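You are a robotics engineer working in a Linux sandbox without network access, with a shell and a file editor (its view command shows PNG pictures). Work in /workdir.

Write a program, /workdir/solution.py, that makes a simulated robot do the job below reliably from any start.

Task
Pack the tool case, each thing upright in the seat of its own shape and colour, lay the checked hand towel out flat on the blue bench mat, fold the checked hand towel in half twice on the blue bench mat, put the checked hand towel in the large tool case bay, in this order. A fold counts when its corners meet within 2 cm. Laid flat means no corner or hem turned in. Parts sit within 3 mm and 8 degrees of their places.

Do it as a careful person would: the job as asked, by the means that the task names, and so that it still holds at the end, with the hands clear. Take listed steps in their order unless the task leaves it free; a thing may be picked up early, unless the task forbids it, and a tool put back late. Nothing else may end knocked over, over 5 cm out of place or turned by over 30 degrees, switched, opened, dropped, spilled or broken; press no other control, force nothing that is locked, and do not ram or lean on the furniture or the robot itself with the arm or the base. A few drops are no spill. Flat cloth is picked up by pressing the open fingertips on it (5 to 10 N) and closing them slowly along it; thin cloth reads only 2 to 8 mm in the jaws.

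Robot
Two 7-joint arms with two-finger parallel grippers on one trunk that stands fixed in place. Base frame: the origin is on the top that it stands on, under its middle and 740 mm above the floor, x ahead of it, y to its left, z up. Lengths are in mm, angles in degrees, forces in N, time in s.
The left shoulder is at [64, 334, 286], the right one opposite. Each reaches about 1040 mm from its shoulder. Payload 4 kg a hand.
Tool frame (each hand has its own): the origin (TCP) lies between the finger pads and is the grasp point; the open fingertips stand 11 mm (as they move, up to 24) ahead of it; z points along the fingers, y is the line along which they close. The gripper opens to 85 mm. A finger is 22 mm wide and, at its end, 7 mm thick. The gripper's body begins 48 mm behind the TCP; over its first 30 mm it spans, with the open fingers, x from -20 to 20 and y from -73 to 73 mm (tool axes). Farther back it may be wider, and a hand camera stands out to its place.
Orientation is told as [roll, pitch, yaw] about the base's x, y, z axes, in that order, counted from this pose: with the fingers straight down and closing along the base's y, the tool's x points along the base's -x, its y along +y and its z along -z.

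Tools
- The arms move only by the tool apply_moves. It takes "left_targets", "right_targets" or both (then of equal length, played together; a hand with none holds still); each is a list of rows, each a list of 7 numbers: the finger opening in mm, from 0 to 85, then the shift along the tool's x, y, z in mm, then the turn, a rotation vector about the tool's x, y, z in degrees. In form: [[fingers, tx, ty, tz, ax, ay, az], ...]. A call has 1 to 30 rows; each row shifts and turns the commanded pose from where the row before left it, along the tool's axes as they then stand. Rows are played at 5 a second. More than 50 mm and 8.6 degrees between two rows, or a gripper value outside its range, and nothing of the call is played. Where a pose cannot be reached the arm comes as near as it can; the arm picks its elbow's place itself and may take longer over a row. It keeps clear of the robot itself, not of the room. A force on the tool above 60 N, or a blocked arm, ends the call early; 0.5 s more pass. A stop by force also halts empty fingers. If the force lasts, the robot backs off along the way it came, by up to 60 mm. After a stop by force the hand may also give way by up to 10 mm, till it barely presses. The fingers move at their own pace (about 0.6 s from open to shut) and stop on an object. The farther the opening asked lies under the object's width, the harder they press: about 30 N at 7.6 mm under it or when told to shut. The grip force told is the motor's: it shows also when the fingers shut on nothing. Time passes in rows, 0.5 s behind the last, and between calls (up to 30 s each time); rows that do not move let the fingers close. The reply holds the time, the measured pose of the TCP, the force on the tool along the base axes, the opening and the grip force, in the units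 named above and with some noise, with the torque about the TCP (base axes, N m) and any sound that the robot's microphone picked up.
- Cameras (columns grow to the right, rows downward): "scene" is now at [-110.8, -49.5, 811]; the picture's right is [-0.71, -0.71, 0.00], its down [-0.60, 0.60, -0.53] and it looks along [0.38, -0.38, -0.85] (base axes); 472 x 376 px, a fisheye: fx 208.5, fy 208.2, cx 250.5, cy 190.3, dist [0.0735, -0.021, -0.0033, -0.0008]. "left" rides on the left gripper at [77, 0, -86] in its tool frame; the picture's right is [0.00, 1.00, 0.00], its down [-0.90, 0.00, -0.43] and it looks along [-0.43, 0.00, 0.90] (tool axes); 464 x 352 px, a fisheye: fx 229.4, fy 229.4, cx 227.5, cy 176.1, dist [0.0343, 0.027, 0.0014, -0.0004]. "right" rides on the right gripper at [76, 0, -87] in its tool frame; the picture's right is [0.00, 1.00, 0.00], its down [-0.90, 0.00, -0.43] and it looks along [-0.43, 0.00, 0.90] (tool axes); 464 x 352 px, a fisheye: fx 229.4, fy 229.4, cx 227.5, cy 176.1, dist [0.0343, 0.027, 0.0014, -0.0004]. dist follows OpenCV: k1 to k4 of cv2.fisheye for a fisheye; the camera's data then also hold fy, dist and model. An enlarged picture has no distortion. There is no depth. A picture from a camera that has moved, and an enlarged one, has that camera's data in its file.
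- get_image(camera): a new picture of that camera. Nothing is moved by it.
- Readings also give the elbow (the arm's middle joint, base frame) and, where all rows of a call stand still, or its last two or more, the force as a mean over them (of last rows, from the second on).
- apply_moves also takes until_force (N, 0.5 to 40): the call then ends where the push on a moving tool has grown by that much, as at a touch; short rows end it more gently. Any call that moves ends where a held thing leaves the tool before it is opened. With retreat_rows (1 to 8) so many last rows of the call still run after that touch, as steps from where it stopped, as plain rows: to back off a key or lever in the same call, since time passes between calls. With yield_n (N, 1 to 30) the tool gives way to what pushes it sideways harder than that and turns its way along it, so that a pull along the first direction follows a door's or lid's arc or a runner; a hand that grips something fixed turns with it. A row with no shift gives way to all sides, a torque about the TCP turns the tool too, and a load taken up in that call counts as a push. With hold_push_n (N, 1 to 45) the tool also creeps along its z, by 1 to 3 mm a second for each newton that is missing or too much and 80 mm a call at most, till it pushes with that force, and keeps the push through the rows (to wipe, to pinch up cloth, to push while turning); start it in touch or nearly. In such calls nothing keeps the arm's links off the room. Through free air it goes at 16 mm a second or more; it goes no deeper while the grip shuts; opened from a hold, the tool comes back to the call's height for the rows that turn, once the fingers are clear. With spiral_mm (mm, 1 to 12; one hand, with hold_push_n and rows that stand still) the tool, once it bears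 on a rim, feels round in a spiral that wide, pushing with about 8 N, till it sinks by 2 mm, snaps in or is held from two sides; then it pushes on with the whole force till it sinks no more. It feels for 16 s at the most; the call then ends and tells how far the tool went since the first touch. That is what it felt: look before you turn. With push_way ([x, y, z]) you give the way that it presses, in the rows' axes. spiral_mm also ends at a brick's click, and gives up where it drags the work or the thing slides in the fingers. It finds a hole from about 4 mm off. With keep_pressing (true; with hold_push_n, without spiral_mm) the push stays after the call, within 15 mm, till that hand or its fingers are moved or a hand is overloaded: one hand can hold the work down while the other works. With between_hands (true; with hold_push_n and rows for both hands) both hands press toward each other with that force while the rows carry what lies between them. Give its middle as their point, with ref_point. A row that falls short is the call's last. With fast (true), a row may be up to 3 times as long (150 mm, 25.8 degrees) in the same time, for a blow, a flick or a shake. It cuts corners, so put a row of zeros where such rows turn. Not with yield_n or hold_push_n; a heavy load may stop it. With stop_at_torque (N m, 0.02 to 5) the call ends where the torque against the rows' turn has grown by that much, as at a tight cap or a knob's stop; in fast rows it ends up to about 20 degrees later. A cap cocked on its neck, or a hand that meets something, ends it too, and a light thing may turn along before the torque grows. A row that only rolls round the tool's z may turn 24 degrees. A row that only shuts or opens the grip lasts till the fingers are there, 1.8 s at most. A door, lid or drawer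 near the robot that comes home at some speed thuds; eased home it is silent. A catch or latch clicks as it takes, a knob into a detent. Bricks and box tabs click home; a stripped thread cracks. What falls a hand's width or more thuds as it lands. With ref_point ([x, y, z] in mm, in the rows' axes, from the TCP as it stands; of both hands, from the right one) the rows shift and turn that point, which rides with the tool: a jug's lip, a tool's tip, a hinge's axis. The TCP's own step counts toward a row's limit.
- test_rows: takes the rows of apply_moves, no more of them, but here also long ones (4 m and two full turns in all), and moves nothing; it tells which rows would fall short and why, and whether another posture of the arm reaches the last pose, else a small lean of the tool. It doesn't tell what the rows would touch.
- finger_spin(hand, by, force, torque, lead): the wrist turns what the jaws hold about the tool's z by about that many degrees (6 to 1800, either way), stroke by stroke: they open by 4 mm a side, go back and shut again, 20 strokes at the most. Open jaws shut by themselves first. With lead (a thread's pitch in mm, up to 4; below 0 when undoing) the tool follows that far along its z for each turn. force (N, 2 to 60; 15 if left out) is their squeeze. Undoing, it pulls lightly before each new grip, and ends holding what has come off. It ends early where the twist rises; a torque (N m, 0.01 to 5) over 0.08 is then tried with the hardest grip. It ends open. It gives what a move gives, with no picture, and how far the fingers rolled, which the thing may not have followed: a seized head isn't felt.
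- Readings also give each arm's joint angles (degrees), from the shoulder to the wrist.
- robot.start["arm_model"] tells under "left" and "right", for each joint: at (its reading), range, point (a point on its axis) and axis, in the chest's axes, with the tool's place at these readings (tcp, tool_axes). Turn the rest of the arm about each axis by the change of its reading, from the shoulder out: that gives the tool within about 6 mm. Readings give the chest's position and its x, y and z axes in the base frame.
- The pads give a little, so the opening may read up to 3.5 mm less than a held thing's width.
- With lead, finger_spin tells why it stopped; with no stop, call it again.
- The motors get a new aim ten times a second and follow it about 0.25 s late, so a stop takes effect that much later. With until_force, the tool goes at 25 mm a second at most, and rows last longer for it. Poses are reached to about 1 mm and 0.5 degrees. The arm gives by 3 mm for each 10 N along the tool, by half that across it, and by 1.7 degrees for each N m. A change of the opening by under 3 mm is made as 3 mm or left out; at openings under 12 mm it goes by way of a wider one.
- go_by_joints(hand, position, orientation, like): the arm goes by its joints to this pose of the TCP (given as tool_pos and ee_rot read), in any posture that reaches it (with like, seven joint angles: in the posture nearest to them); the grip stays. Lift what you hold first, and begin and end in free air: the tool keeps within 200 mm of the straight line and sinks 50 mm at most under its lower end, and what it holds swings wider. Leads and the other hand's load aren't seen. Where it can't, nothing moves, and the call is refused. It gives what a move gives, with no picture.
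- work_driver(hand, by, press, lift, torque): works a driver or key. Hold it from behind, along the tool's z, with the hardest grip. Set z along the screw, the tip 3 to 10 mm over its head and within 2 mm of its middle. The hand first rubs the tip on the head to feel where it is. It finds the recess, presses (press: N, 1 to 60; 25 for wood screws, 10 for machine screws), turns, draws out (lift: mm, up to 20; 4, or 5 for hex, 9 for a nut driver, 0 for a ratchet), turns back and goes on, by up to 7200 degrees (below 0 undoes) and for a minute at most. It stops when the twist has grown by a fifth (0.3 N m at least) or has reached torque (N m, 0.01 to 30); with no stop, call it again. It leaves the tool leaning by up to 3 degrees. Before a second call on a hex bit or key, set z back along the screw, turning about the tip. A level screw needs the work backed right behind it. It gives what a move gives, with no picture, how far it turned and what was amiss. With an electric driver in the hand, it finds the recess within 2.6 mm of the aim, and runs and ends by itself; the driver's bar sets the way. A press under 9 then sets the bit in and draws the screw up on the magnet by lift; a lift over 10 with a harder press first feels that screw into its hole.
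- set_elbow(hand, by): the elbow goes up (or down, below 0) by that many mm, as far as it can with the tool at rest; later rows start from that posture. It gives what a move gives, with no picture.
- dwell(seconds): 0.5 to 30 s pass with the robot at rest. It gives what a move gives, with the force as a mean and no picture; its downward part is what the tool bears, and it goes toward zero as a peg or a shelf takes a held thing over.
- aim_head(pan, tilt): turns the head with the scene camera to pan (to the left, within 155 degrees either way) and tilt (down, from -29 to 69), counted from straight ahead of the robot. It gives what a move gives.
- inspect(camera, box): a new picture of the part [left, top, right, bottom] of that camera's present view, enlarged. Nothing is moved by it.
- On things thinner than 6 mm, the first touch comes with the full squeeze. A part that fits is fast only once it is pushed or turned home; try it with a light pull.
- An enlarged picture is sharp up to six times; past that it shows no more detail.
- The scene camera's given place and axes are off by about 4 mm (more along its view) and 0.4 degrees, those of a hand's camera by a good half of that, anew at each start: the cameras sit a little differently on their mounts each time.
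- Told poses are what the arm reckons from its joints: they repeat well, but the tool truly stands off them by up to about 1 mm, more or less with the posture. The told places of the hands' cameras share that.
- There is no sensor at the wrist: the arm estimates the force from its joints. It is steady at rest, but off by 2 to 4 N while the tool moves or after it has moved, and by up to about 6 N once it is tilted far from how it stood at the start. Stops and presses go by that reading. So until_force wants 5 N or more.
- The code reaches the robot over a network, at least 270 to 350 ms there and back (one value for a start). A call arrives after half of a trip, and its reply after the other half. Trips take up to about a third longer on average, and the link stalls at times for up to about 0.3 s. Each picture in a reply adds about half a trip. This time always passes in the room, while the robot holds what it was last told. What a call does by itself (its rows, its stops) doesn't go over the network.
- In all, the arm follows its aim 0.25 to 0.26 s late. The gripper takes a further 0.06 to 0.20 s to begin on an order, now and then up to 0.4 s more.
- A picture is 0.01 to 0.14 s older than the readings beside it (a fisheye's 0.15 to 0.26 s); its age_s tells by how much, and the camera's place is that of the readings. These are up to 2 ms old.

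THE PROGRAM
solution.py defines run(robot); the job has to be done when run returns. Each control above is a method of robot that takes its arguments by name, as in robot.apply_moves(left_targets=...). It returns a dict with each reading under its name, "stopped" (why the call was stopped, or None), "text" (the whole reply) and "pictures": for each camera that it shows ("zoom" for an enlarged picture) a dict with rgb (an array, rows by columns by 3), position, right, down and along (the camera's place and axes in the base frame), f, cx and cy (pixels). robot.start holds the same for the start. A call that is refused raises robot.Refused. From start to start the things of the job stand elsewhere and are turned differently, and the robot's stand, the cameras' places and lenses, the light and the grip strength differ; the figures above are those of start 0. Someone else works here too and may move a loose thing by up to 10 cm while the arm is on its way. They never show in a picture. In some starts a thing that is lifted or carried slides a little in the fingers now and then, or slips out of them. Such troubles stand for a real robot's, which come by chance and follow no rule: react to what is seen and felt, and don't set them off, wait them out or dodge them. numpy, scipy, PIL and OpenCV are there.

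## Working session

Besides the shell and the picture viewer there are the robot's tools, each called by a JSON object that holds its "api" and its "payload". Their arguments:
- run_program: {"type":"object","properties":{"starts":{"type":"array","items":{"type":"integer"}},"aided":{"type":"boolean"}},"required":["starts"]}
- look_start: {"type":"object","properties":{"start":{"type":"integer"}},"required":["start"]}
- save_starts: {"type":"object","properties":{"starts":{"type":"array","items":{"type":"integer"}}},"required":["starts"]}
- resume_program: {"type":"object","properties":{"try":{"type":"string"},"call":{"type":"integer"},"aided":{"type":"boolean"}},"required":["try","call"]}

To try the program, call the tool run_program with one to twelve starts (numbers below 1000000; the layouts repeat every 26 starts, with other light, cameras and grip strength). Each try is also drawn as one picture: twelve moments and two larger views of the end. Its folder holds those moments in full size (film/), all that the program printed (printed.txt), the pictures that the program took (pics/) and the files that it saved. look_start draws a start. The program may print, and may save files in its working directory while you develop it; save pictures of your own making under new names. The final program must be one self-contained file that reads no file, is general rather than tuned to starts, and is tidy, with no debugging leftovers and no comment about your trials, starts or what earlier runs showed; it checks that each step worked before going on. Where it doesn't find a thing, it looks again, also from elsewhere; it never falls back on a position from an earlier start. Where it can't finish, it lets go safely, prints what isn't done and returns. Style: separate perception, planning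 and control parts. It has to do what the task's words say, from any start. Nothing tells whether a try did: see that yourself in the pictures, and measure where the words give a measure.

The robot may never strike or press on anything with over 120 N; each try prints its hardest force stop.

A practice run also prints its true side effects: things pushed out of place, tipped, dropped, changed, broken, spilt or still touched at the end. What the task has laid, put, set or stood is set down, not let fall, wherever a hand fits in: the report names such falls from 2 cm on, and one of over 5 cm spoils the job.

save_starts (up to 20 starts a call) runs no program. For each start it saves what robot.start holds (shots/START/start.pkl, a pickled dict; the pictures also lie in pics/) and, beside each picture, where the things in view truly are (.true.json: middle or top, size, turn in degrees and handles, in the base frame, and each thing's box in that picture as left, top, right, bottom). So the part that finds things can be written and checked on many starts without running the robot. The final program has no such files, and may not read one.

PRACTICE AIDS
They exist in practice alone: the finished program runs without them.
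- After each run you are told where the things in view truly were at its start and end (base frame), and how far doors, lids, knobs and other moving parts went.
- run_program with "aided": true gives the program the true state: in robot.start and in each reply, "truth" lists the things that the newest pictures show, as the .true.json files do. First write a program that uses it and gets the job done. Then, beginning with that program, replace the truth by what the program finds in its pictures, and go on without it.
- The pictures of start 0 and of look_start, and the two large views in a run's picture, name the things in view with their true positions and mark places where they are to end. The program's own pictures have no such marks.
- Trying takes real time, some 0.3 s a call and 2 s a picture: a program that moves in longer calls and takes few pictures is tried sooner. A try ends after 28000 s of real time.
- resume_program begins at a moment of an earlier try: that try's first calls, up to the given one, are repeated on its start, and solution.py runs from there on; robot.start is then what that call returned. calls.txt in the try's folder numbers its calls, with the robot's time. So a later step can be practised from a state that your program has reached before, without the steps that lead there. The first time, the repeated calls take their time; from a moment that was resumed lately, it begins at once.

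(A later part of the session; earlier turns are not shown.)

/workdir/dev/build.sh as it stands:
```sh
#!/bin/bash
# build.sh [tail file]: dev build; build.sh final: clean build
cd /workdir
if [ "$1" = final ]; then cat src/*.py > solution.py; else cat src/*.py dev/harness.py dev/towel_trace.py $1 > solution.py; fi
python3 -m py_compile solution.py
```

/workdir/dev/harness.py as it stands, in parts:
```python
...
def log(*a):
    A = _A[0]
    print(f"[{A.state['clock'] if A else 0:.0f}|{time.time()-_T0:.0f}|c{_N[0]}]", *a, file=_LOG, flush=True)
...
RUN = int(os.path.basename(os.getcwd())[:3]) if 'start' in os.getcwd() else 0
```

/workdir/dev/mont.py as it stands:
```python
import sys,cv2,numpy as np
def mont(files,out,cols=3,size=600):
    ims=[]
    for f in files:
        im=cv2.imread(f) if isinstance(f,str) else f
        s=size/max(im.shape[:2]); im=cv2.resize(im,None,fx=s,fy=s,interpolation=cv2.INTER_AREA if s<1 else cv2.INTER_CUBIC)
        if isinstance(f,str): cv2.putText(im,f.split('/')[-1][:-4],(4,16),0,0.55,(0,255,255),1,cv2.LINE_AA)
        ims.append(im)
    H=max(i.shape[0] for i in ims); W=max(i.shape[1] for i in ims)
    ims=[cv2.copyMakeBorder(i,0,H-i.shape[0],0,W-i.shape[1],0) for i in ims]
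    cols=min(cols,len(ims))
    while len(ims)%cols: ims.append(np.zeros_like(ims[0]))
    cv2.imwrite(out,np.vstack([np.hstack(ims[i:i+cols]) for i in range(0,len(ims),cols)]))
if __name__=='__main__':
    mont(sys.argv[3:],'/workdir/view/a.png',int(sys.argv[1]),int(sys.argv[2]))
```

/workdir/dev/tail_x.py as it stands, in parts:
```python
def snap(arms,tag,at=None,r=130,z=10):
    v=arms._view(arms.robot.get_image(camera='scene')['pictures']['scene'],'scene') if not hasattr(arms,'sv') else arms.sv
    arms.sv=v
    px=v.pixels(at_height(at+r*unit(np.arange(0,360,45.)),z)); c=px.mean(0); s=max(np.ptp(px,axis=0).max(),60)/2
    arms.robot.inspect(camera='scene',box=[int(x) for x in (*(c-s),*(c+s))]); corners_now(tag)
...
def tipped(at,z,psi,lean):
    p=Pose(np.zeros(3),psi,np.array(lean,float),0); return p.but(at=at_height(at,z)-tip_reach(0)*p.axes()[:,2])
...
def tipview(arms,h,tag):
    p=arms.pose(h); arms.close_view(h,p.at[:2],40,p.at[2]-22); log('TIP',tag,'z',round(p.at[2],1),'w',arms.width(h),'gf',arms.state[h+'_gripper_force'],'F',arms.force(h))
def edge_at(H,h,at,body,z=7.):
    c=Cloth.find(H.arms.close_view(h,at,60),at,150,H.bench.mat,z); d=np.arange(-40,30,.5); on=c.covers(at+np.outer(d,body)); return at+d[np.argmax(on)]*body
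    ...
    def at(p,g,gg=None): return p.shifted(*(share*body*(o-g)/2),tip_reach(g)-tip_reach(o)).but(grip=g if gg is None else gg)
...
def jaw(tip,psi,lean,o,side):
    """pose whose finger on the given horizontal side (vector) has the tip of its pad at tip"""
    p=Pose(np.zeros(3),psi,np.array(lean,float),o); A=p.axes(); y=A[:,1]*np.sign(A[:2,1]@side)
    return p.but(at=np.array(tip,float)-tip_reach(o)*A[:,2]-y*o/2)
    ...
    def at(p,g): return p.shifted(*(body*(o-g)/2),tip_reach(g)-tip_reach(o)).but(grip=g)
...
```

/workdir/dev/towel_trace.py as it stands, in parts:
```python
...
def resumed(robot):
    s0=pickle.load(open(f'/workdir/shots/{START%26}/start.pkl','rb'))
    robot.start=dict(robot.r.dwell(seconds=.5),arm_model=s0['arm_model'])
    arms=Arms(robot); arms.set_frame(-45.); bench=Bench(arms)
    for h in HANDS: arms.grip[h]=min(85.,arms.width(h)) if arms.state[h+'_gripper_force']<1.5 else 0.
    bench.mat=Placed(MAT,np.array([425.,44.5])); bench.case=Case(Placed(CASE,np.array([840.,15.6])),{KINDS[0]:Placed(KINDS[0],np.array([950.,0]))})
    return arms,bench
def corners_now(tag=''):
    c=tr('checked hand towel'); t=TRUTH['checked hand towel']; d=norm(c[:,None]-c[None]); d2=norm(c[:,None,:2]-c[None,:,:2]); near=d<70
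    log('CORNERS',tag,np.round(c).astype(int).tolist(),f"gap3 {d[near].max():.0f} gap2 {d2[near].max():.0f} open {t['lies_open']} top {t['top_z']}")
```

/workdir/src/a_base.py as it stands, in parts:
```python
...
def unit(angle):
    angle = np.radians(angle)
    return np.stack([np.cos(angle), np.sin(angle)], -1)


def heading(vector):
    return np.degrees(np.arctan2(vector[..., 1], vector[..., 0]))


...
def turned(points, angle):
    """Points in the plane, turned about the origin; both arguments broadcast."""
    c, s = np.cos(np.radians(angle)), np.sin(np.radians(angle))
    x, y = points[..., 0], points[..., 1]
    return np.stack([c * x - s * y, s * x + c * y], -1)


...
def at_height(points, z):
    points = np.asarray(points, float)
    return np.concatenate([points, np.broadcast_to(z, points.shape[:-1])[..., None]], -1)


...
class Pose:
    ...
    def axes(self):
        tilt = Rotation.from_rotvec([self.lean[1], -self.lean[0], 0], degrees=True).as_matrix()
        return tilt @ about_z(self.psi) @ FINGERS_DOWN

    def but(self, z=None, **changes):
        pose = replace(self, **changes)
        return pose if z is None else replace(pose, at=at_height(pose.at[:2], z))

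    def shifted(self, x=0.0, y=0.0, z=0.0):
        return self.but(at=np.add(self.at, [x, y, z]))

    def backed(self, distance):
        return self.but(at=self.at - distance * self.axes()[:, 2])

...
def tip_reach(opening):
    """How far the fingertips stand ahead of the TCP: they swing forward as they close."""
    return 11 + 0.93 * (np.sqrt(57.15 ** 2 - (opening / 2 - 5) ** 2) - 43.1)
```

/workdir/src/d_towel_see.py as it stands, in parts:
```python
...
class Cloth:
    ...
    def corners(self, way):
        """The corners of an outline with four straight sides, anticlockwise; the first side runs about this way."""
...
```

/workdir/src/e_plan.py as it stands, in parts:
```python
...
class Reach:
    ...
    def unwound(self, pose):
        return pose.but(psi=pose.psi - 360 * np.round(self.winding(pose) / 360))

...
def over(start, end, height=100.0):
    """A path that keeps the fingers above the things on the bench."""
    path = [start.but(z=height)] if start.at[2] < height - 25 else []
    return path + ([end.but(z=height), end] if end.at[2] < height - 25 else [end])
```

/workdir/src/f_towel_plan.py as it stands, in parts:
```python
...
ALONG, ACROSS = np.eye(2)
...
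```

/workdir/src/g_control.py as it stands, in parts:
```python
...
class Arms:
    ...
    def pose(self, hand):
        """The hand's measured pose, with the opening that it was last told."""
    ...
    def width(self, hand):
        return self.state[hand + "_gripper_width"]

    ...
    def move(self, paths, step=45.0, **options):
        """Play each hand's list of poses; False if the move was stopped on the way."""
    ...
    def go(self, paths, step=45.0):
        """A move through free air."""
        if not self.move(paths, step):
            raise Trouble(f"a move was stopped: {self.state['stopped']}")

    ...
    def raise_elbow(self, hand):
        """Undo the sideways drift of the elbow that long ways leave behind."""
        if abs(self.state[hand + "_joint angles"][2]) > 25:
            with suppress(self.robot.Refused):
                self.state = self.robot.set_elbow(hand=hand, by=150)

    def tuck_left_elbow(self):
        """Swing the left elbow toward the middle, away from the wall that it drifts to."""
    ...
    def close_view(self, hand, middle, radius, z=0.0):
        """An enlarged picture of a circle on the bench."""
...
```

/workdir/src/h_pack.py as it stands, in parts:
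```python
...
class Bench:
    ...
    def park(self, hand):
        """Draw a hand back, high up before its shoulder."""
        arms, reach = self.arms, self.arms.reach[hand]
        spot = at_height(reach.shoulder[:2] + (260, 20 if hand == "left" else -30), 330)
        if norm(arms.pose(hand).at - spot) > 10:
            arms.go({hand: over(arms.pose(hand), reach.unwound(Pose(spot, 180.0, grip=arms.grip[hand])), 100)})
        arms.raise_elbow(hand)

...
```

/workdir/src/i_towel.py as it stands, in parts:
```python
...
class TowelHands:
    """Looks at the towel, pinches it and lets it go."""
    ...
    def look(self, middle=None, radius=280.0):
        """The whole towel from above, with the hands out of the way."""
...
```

{"api": "resume_program", "payload": {"try": "054_start2", "call": 167, "aided": true}}

```text
start 2: the program ran to its end; ended at 318 s after 28 calls; force stops 0; side effects: none; picture: runs/064_start2/film.png
truly, at the start (base frame, mm): solder reel middle [227.0, -470.0, 15.0], turned -146.0 degrees; signal finder middle [272.0, -550.0, 17.0], turned 72.0 degrees; flux tin middle [182.0, -400.0, 11.0], turned -103.0 degrees; aerial splitter middle [335.0, -629.0, 14.0], turned -76.0 degrees; fuse carton middle [445.0, -650.0, 12.0], turned -127.0 degrees; tape roll middle [431.0, -732.0, 10.0], turned -99.0 degrees; meter battery middle [526.0, -777.0, 9.0], turned -133.0 degrees; power adaptor middle [566.0, -833.0, 23.0], turned -47.0 degrees; checked hand towel middle [669.0, -272.0, 19.0], its own corners [[649.0, -323.0, 1.0], [561.0, -227.0, 2.0], [594.0, -211.0, 1.0], [771.0, -286.0, 1.0]], 21% lying open; blue bench mat top [332.0, -269.0, 3.0], turned -45.0 degrees; large tool case bay top [552.0, -530.0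, 5.0], turned -45.0 degrees
truly, at the end (base frame, mm): solder reel middle [227.0, -470.0, 15.0], turned -146.0 degrees; signal finder middle [272.0, -550.0, 17.0], turned 72.0 degrees; flux tin middle [182.0, -400.0, 11.0], turned -103.0 degrees; aerial splitter middle [335.0, -629.0, 14.0], turned -76.0 degrees; fuse carton middle [445.0, -650.0, 12.0], turned -127.0 degrees; tape roll middle [431.0, -732.0, 10.0], turned -99.0 degrees; meter battery middle [526.0, -777.0, 9.0], turned -133.0 degrees; power adaptor middle [566.0, -833.0, 23.0], turned -47.0 degrees; checked hand towel middle [520.0, -512.0, 20.0], its own corners [[632.0, -518.0, 6.0], [630.0, -514.0, 6.0], [548.0, -443.0, 6.0], [533.0, -428.0, 36.0]], 25% lying open; blue bench mat top [332.0, -269.0, 3.0], turned -45.0 degrees; large tool case bay top [552.0, -530.0, 5.0], turned -45.0 degrees; tool case middle [605.0, -583.0, 18.0], turned -45.0 degrees
```

{"api": "resume_program", "payload": {"try": "054_start2", "call": 167, "aided": true}}

```text
start 2: the program ran to its end; ended at 318 s after 28 calls; force stops 0; side effects: none; picture: runs/065_start2/film.png
truly, at the start (base frame, mm): solder reel middle [227.0, -470.0, 15.0], turned -146.0 degrees; signal finder middle [272.0, -550.0, 17.0], turned 72.0 degrees; flux tin middle [182.0, -400.0, 11.0], turned -103.0 degrees; aerial splitter middle [335.0, -629.0, 14.0], turned -76.0 degrees; fuse carton middle [445.0, -650.0, 12.0], turned -127.0 degrees; tape roll middle [431.0, -732.0, 10.0], turned -99.0 degrees; meter battery middle [526.0, -777.0, 9.0], turned -133.0 degrees; power adaptor middle [566.0, -833.0, 23.0], turned -47.0 degrees; checked hand towel middle [669.0, -272.0, 19.0], its own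 corners [[649.0, -323.0, 1.0], [561.0, -227.0, 2.0], [594.0, -211.0, 1.0], [771.0, -286.0, 1.0]], 21% lying open; blue bench mat top [332.0, -269.0, 3.0], turned -45.0 degrees; large tool case bay top [552.0, -530.0, 5.0], turned -45.0 degrees
truly, at the end (base frame, mm): solder reel middle [227.0, -470.0, 15.0], turned -146.0 degrees; signal finder middle [272.0, -550.0, 17.0], turned 72.0 degrees; flux tin middle [182.0, -400.0, 11.0], turned -103.0 degrees; aerial splitter middle [335.0, -629.0, 14.0], turned -76.0 degrees; fuse carton middle [445.0, -650.0, 12.0], turned -127.0 degrees; tape roll middle [431.0, -732.0, 10.0], turned -99.0 degrees; meter battery middle [526.0, -777.0, 9.0], turned -133.0 degrees; power adaptor middle [566.0, -833.0, 23.0], turned -47.0 degrees; checked hand towel middle [547.0, -526.0, 14.0], its own corners [[617.0, -561.0, 14.0], [615.0, -556.0, 6.0], [576.0, -587.0, 35.0], [568.0, -596.0, 25.0]], 21% lying open; blue bench mat top [332.0, -269.0, 3.0], turned -45.0 degrees; large tool case bay top [552.0, -530.0, 5.0], turned -45.0 degrees; tool case middle [605.0, -583.0, 18.0], turned -45.0 degrees
```

{"api": "resume_program", "payload": {"try": "054_start2", "call": 167, "aided": true}}

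```text
start 2: the program ran to its end; ended at 319 s after 28 calls; force stops 0; side effects: none; picture: runs/066_start2/film.png
truly, at the start (base frame, mm): solder reel middle [227.0, -470.0, 15.0], turned -146.0 degrees; signal finder middle [272.0, -550.0, 17.0], turned 72.0 degrees; flux tin middle [182.0, -400.0, 11.0], turned -103.0 degrees; aerial splitter middle [335.0, -629.0, 14.0], turned -76.0 degrees; fuse carton middle [445.0, -650.0, 12.0], turned -127.0 degrees; tape roll middle [431.0, -732.0, 10.0], turned -99.0 degrees; meter battery middle [526.0, -777.0, 9.0], turned -133.0 degrees; power adaptor middle [566.0, -833.0, 23.0], turned -47.0 degrees; checked hand towel middle [669.0, -272.0, 19.0], its own corners [[649.0, -323.0, 1.0], [561.0, -227.0, 2.0], [594.0, -211.0, 1.0], [771.0, -286.0, 1.0]], 21% lying open; blue bench mat top [332.0, -269.0, 3.0], turned -45.0 degrees; large tool case bay top [552.0, -530.0, 5.0], turned -45.0 degrees
truly, at the end (base frame, mm): solder reel middle [227.0, -470.0, 15.0], turned -146.0 degrees; signal finder middle [272.0, -550.0, 17.0], turned 72.0 degrees; flux tin middle [182.0, -400.0, 11.0], turned -103.0 degrees; aerial splitter middle [335.0, -629.0, 14.0], turned -76.0 degrees; fuse carton middle [445.0, -650.0, 12.0], turned -127.0 degrees; tape roll middle [431.0, -732.0, 10.0], turned -99.0 degrees; meter battery middle [526.0, -777.0, 9.0], turned -133.0 degrees; power adaptor middle [566.0, -833.0, 23.0], turned -47.0 degrees; checked hand towel middle [556.0, -529.0, 15.0], its own corners [[637.0, -529.0, 6.0], [657.0, -506.0, 12.0], [623.0, -545.0, 35.0], [619.0, -545.0, 35.0]], 22% lying open; blue bench mat top [332.0, -269.0, 3.0], turned -45.0 degrees; large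 tool case bay top [552.0, -530.0, 5.0], turned -45.0 degrees; tool case middle [605.0, -583.0, 18.0], turned -45.0 degrees
```

```bash
cd /workdir; for r in 064 065 066; do grep -E "CORNERS|PINCHED|Error|Trouble|cannot" runs/${r}_start2/log.txt | grep -v "CORNERS up"| cut -c1-150; done; python3 dev/mont.py 4 380 $(for r in 064 065 066; do ls runs/${r}_start2/pics/*zoom.png | tail -4; done)
```

```text
[290|28|c13] PINCHED [3.5] [22.4]
[294|41|c14] PINCHED up 3.5 22.9
[304|79|c18] CORNERS  near [[805, 94, 11], [803, 88, 6], [701, 73, 6], [674, 74, 39]] gap3 43 gap2 27 open 0.24 top 64.0
[308|96|c21] CORNERS  down [[808, 78, 6], [796, 86, 11], [701, 74, 6], [677, 74, 37]] gap3 39 gap2 24 open 0.23 top 54.0
[314|118|c24] CORNERS  open [[813, 81, 6], [809, 82, 6], [701, 74, 6], [680, 74, 37]] gap3 37 gap2 21 open 0.25 top 56.0
[317|125|c27] CORNERS bay [[813, 81, 6], [809, 82, 6], [701, 74, 6], [680, 74, 36]] gap3 37 gap2 21 open 0.25 top 57.0
[292|38|c13] PINCHED [9.5] [21.7]
[294|51|c14] PINCHED up 9.5 21.6
[304|89|c18] CORNERS  near [[831, 37, 38], [827, 45, 24], [826, 21, 56], [825, 16, 53]] gap3 41 gap2 28 open 0.16 top 68.0
[308|103|c21] CORNERS  down [[834, 18, 32], [829, 35, 24], [827, 7, 47], [822, -5, 43]] gap3 44 gap2 40 open 0.15 top 54.0
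[314|120|c24] CORNERS  open [[833, 40, 14], [828, 42, 6], [822, -5, 30], [821, -12, 31]] gap3 60 gap2 54 open 0.21 top 45.0
[318|127|c27] CORNERS bay [[833, 40, 14], [828, 42, 6], [822, -8, 35], [823, -20, 25]] gap3 65 gap2 62 open 0.21 top 40.0
[291|33|c13] PINCHED [7.2] [20.6]
[295|45|c14] PINCHED up 4.8 15.5
[305|94|c18] CORNERS  near [[820, 51, 39], [813, 69, 26], [822, 36, 39], [820, 33, 42]] gap3 41 gap2 37 open 0.2 top 63.0
[309|110|c21] CORNERS  down [[824, 36, 28], [814, 54, 34], [823, 18, 28], [817, 14, 37]] gap3 41 gap2 40 open 0.18 top 57.0
[314|126|c24] CORNERS  open [[824, 76, 6], [822, 107, 12], [826, 55, 35], [823, 52, 35]] gap3 59 gap2 54 open 0.22 top 55.0
[318|129|c27] CORNERS bay [[824, 76, 6], [822, 107, 12], [826, 55, 35], [823, 52, 35]] gap3 59 gap2 54 open 0.22 top 55.0
```

View /workdir/view/a.png

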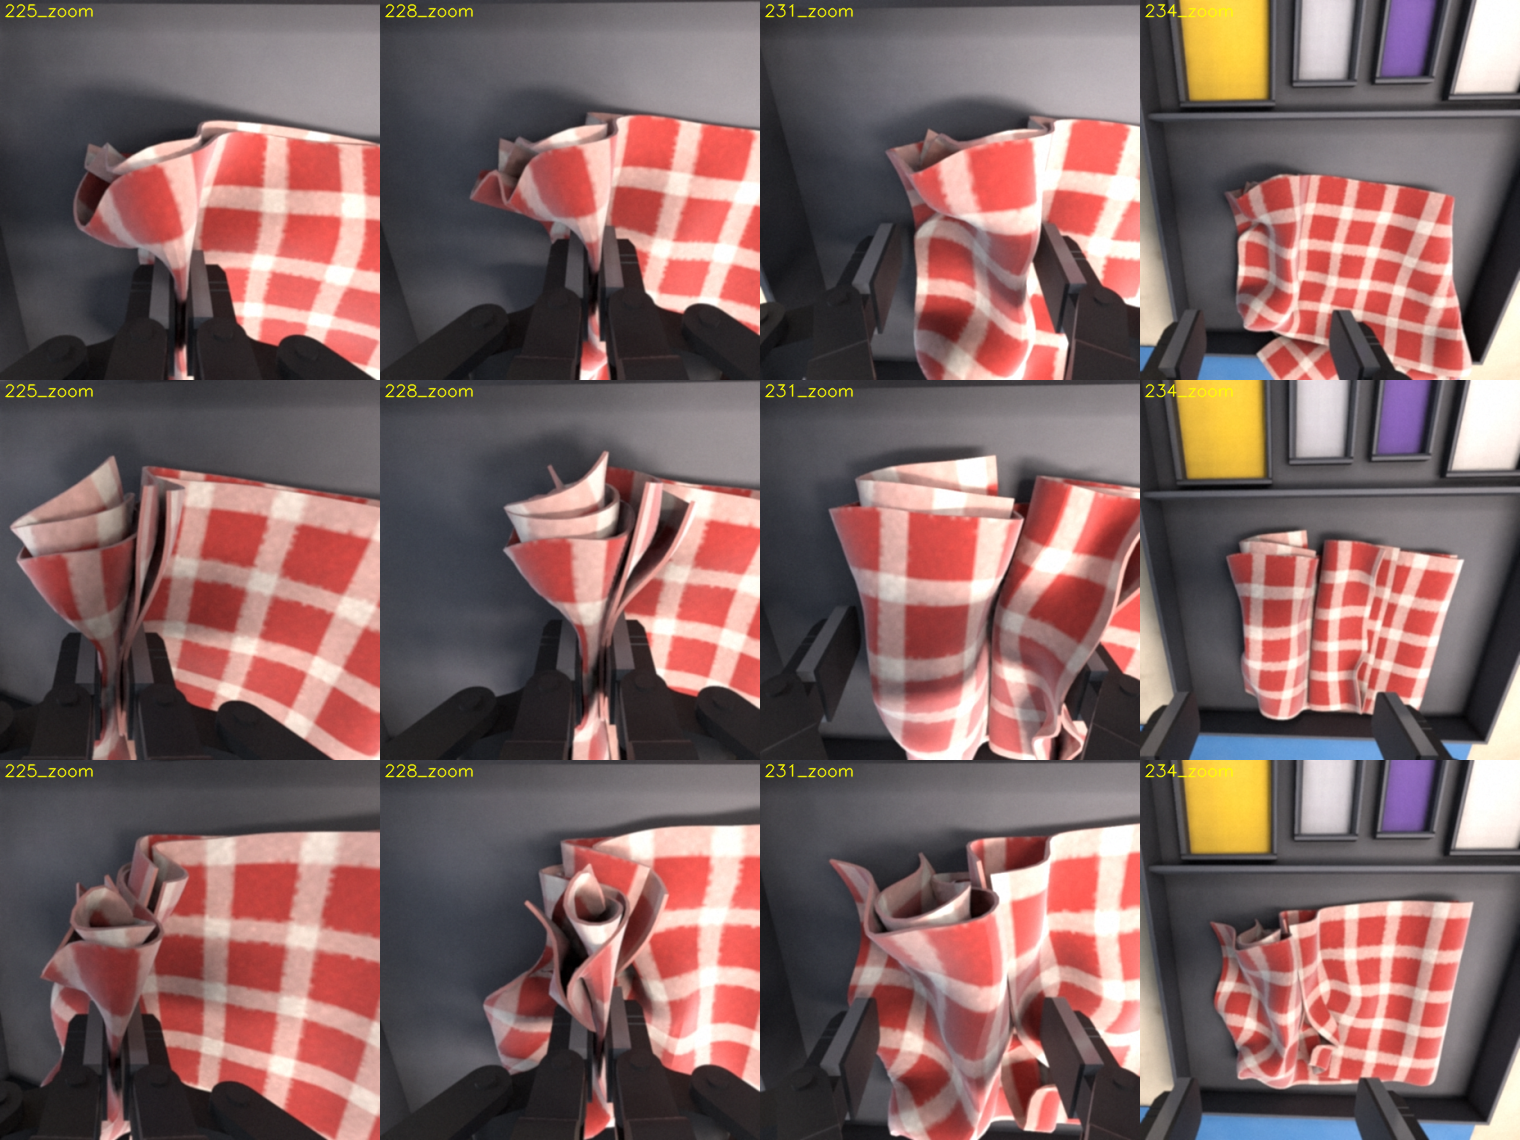

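```bash
cd /workdir; cat > dev/x1.py <<'EOF'
def wedge(H,edge,t,lean,pin,rise,o=36,depth=30):
    arms=H.arms; h='right'; w=turned(t,90); psi=heading(w); U=arms.reach[h].unwound
    z0=3+7*np.sin(np.radians(lean))
    J=lambda s,z,g=o,l=lean: U(jaw(at_height(edge-s*t,z0+z),psi,-l*t,g,t))
    arms.go({h:over(arms.pose(h),J(-15,0).backed(70))}); arms.raise_elbow(h)
    edge=edge_at(H,h,edge,-t,10.); log('edge',edge)
    if pin:
        L=arms.reach['left'].unwound(tipped(edge-pin*t,11,heading(t),35*t).but(grip=70)); L=L.but(at=L.at+(tip_reach(0)-tip_reach(70))*L.axes()[:,2])
        arms.go({'left':[L.backed(120)]}); arms.tuck_left_elbow(); arms.go({'left':[L.shifted(z=25)]}); arms.move({'left':[L.shifted(z=-6)]},5.,until_force=7)
    arms.go({h:[J(-15,12)]},20.); arms.move({h:[J(-15,-3)]},3.,until_force=6)
    dz=arms.pose(h).at[2]-J(-15,0).at[2]; log('touch dz',dz); z0+=dz+0.7
    arms.go({h:[J(-15,0),J(3,0)]},4.); arms.close_view(h,edge-10*t,50,12)
    arms.go({h:[J(9,rise),J(16,rise)]},3.); arms.close_view(h,edge-10*t,50,12)
    arms.go({h:[J(depth,min(rise,3))]},3.); arms.close_view(h,edge-10*t,50,12); corners_now('wedged')
    arms.go({h:[J(depth,3,g) for g in (30,24,18,12)]+[J(depth,3,6).but(grip=0)]*3}); log('PINCHED',arms.width(h),arms.state[h+'_gripper_force']); arms.close_view(h,edge-10*t,50,12)
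    if pin: arms.go({'left':[arms.pose('left').shifted(z=20),arms.pose('left').backed(120)]},25.); H.bench.park('left')
    tip=edge-depth*t
    arms.go({h:[tipped(tip-35*t,85,arms.pose(h).psi,-lean*.7*t),tipped(tip-110*t,215,arms.pose(h).psi,0*t)]},20.); snap(arms,'up',tip-110*t,140,120); log('PINCHED',arms.width(h))
def dev(robot):
    arms,bench=resumed(robot); H=TowelHands(bench); h='right'
    lean,pin,rise={67:(52,0,6),68:(52,70,6),69:(52,70,0)}[RUN]
    c=H.look(np.array([425.,130]),140); q=c.corners(ALONG); t=unit(heading(q[1]-q[0])); w=turned(t,90)
    wedge(H,(q[1]+q[2])/2,t,lean,pin,rise)
EOF
cat dev/xfold.py dev/x1.py > dev/tail_x.py; dev/build.sh dev/tail_x.py
```

```text
(no output)
```

{"api": "resume_program", "payload": {"try": "054_start2", "call": 167, "aided": true}}

```text
start 2: the program ran to its end; ended at 308 s after 27 calls; force stops 0; side effects: kit towel is still touched; picture: runs/067_start2/film.png
truly, at the start (base frame, mm): solder reel middle [227.0, -470.0, 15.0], turned -146.0 degrees; signal finder middle [272.0, -550.0, 17.0], turned 72.0 degrees; flux tin middle [182.0, -400.0, 11.0], turned -103.0 degrees; aerial splitter middle [335.0, -629.0, 14.0], turned -76.0 degrees; fuse carton middle [445.0, -650.0, 12.0], turned -127.0 degrees; tape roll middle [431.0, -732.0, 10.0], turned -99.0 degrees; meter battery middle [526.0, -777.0, 9.0], turned -133.0 degrees; power adaptor middle [566.0, -833.0, 23.0], turned -47.0 degrees; checked hand towel middle [669.0, -272.0, 19.0], its own corners [[649.0, -323.0, 1.0], [561.0, -227.0, 2.0], [594.0, -211.0, 1.0], [771.0, -286.0, 1.0]], 21% lying open; blue bench mat top [332.0, -269.0, 3.0], turned -45.0 degrees; large tool case bay top [552.0, -530.0, 5.0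], turned -45.0 degrees
truly, at the end (base frame, mm): solder reel middle [227.0, -470.0, 15.0], turned -146.0 degrees; signal finder middle [272.0, -550.0, 17.0], turned 72.0 degrees; flux tin middle [182.0, -400.0, 11.0], turned -103.0 degrees; fuse carton middle [445.0, -650.0, 12.0], turned -127.0 degrees; checked hand towel middle [325.0, -135.0, 112.0], its own corners [[380.0, -92.0, 4.0], [367.0, -85.0, 4.0], [352.0, -88.0, 63.0], [321.0, -79.0, 90.0]], 8% lying open; blue bench mat top [332.0, -269.0, 3.0], turned -45.0 degrees; large tool case bay top [552.0, -530.0, 5.0], turned -45.0 degrees; lamp starter middle [-7.0, -78.0, 17.0], turned -45.0 degrees; phone charger middle [-35.0, -191.0, 24.0], turned -30.0 degrees
```

{"api": "resume_program", "payload": {"try": "054_start2", "call": 167, "aided": true}}

```text
start 2: the program ran to its end; ended at 328 s after 33 calls; force stops 0; side effects: kit towel is still touched; picture: runs/068_start2/film.png
truly, at the start (base frame, mm): solder reel middle [227.0, -470.0, 15.0], turned -146.0 degrees; signal finder middle [272.0, -550.0, 17.0], turned 72.0 degrees; flux tin middle [182.0, -400.0, 11.0], turned -103.0 degrees; aerial splitter middle [335.0, -629.0, 14.0], turned -76.0 degrees; fuse carton middle [445.0, -650.0, 12.0], turned -127.0 degrees; tape roll middle [431.0, -732.0, 10.0], turned -99.0 degrees; meter battery middle [526.0, -777.0, 9.0], turned -133.0 degrees; power adaptor middle [566.0, -833.0, 23.0], turned -47.0 degrees; checked hand towel middle [669.0, -272.0, 19.0], its own corners [[649.0, -323.0, 1.0], [561.0, -227.0, 2.0], [594.0, -211.0, 1.0], [771.0, -286.0, 1.0]], 21% lying open; blue bench mat top [332.0, -269.0, 3.0], turned -45.0 degrees; large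 tool case bay top [552.0, -530.0, 5.0], turned -45.0 degrees
truly, at the end (base frame, mm): solder reel middle [227.0, -470.0, 15.0], turned -146.0 degrees; signal finder middle [272.0, -550.0, 17.0], turned 72.0 degrees; flux tin middle [182.0, -400.0, 11.0], turned -103.0 degrees; fuse carton middle [445.0, -650.0, 12.0], turned -127.0 degrees; checked hand towel middle [320.0, -143.0, 111.0], its own corners [[377.0, -90.0, 4.0], [367.0, -85.0, 4.0], [328.0, -118.0, 53.0], [330.0, -106.0, 78.0]], 8% lying open; blue bench mat top [332.0, -269.0, 3.0], turned -45.0 degrees; large tool case bay top [552.0, -530.0, 5.0], turned -45.0 degrees; lamp starter middle [-7.0, -78.0, 17.0], turned -45.0 degrees; phone charger middle [-35.0, -191.0, 24.0], turned -30.0 degrees
```

```bash
cd /workdir; for r in 067 068; do grep -E "CORNERS|PINCHED|Error|Trouble|cannot|touch|edge " runs/${r}_start2/log.txt | cut -c1-150; done; python3 dev/mont.py 5 330 $(for r in 067 068; do ls runs/${r}_start2/pics/*zoom.png | tail -5; done)
```

```text
[283|10|c9] view edge_at<wedge right [[329, 203, 4], [319, 199, 4], [332, 199, 11], [332, 197, 12]] open 0.25 top 35.0
[283|10|c9] edge [474.  138.8]
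[288|13|c11] touch dz 0.04073317036319679
[299|39|c20] CORNERS wedged [[328, 204, 4], [319, 199, 4], [328, 199, 11], [328, 197, 13]] gap3 13 gap2 10 open 0.23 top 35.0
[301|47|c21] PINCHED 4.8 5.3
[307|76|c26] CORNERS up [[334, 204, 4], [320, 199, 4], [311, 187, 63], [284, 173, 90]] gap3 65 gap2 30 open 0.08 top 221.0
[307|76|c26] PINCHED 2.0
[283|10|c9] view edge_at<wedge right [[329, 203, 4], [319, 199, 4], [332, 199, 11], [332, 197, 12]] open 0.25 top 35.0
[283|10|c9] edge [473.9 138.9]
[298|30|c14] touch dz -1.4592668296368032
[308|67|c23] CORNERS wedged [[329, 203, 4], [319, 199, 4], [332, 199, 11], [332, 197, 13]] gap3 16 gap2 14 open 0.23 top 37.0
[311|74|c24] PINCHED 2.0 14.7
[321|105|c28] park<wedge l [ 71.  295.  331.4 179.8  -0.3   0.1  70. ] e[ 1.9 -0.6  1.4 -0.2] w69.5 gf0.0 F[0.2 0.1 0.2] j[74, -8, 28, 108, 4, 79, -1]
[327|128|c32] CORNERS up [[330, 203, 4], [320, 199, 4], [315, 148, 53], [309, 158, 78]] gap3 27 gap2 11 open 0.08 top 225.0
[327|128|c32] PINCHED 2.0
```

View /workdir/view/a.png

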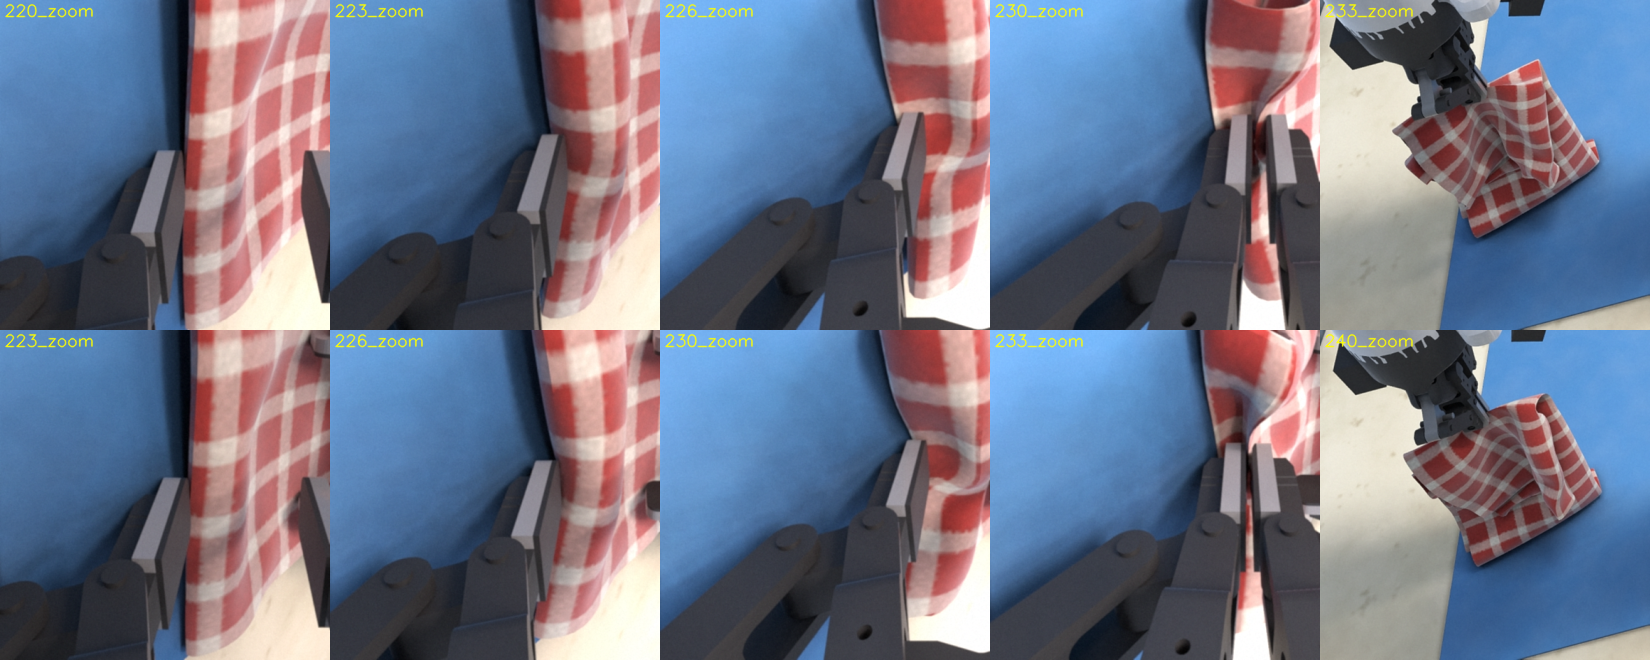

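```bash
cd /workdir; grep -E "look spread|look<|park" runs/067_start2/log.txt | cut -c1-200; python3 dev/mont.py 3 520 $(ls runs/067_start2/pics/*zoom.png | tail -7 | head -2) $(ls runs/066_start2/pics/*zoom.png | tail -5 | head -1)
```

```text
[273|2|c2] go_to_look<look r [426.  130.  340.2 180.1  -0.1   0.2  57.5] e[ 1.  -0.   0.2  0.1] w57.5 gf0.0 F[-1.   0.3 -0.5] j[18, 6, -2, 94, 0, 80, -65] el-154 
[276|5|c6] view look<<module> right [[329, 203, 4], [319, 199, 4], [332, 199, 11], [332, 197, 12]] open 0.25 top 35.0
[276|6|c6]   look spread 0.25 flat False rect [376.  131.4 196.7 146.5   5.2]
```

View /workdir/view/a.png

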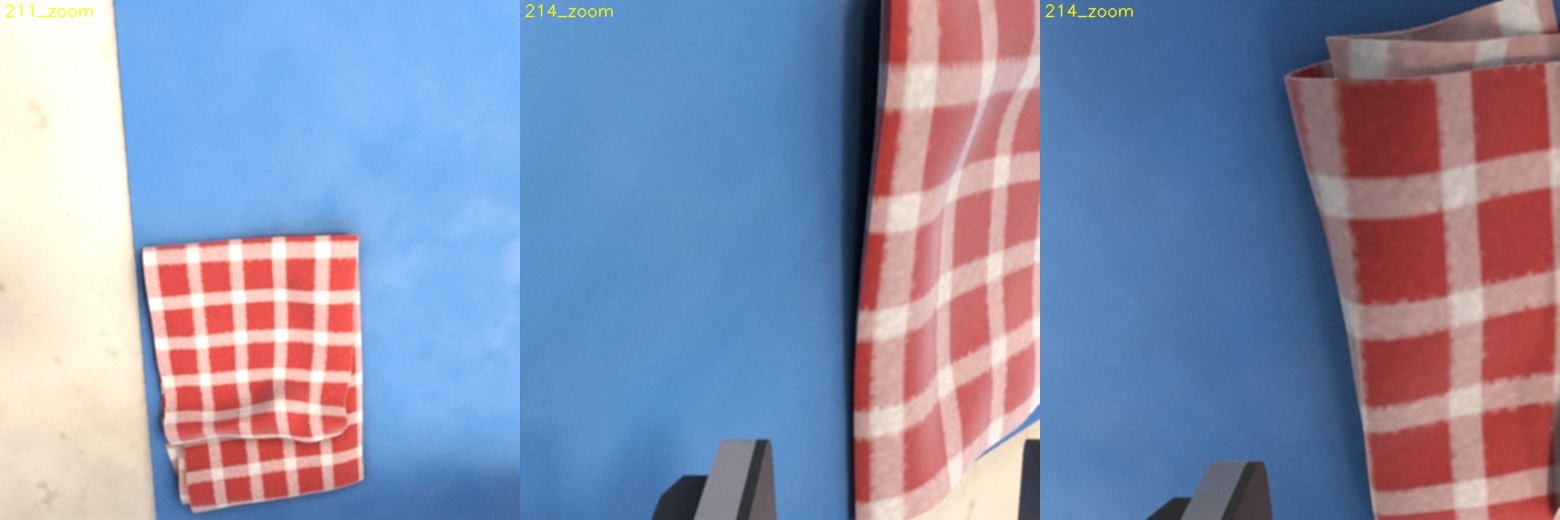

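```bash
cd /workdir; grep -E "CORNERS|PINCHED|efold2|ends" runs/054_start2/log.txt | sed -E 's/ +/ /g; s/ e\[[^]]*\]//g; s/ F\[[^]]*\] j\[[^]]*\]//g' | cut -c1-200; python3 dev/mont.py 4 400 $(ls runs/054_start2/pics/*zoom.png | tail -4)
```

```text
[235|48|c21] PINCHED [4.8, 8.5] [22.7, 21.4]
[244|79|c26] efold2<<module> r [294.4 55.9 376.9 269.7 0. 0.1 0. ] w4.5 gf22.9 el-253 l [295.5 165. 376.1 269.9 0.2 -28.2 0. ] w3.5 gf22.8 el232 
[244|83|c28] CORNERS fold2 up [[320, 204, 6], [324, 199, 4], [294, 174, 354], [294, 173, 366]] gap3 12 gap2 6 open 0.09 top 379.0
[249|99|c29] efold2<<module> r [514.5 55.3 163.6 269.6 -0.2 0. 0. ] w4.5 gf22.2 el-129 l [517.1 167.9 165.8 269.8 1.6 -28.8 0. ] w3.5 gf22.9 el269 
[250|104|c31] view efold2<<module> right [[334, 205, 6], [323, 200, 4], [516, 177, 144], [516, 175, 156]] open 0.29 top 169.0
[250|104|c31] CORNERS fold2 mid [[334, 205, 6], [323, 200, 4], [516, 177, 144], [516, 175, 156]] gap3 12 gap2 12 open 0.29 top 169.0
[250|104|c31] ends {'right': array([327., 81.]), 'left': array([329.9, 180.9])}
[254|121|c32] efold2<<module> r [375.3 80.8 40.6 269.7 -0.1 0. 0. ] w4.5 gf22.9 el-8 l [378.2 192.4 43.9 269.8 0.5 -28.4 0. ] w3.5 gf22.9 el230 
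[255|129|c34] view efold2<<module> right [[333, 204, 6], [323, 200, 4], [378, 202, 22], [378, 201, 34]] open 0.24 top 47.0
[255|129|c34] CORNERS fold2 down [[333, 204, 6], [323, 200, 4], [378, 202, 22], [378, 201, 34]] gap3 62 gap2 54 open 0.24 top 47.0
[259|145|c35] unscoop2<efold2 r [348.4 80.5 28.1 269.6 -0.1 0.2 58. ] w57.5 gf0.0 el14 l [352.4 185. 29.6 270. 0.5 -28.1 58. ] w58.0 gf0.2 el225 
[261|152|c36] unscoop2<efold2 r [348.3 80.5 117.8 269.6 -0.1 0.2 58. ] w57.5 gf0.0 el-91 l [351.2 226.8 107.3 270. 0.3 -28.2 58. ] w57.5 gf0.2 el248 
[270|161|c41] view look<efold2 right [[329, 203, 4], [319, 199, 4], [332, 199, 11], [332, 197, 12]] open 0.25 top 35.0
[270|161|c41] CORNERS fold2 [[329, 203, 4], [319, 199, 4], [332, 199, 11], [332, 197, 12]] gap3 16 gap2 14 open 0.25 top 35.0
```

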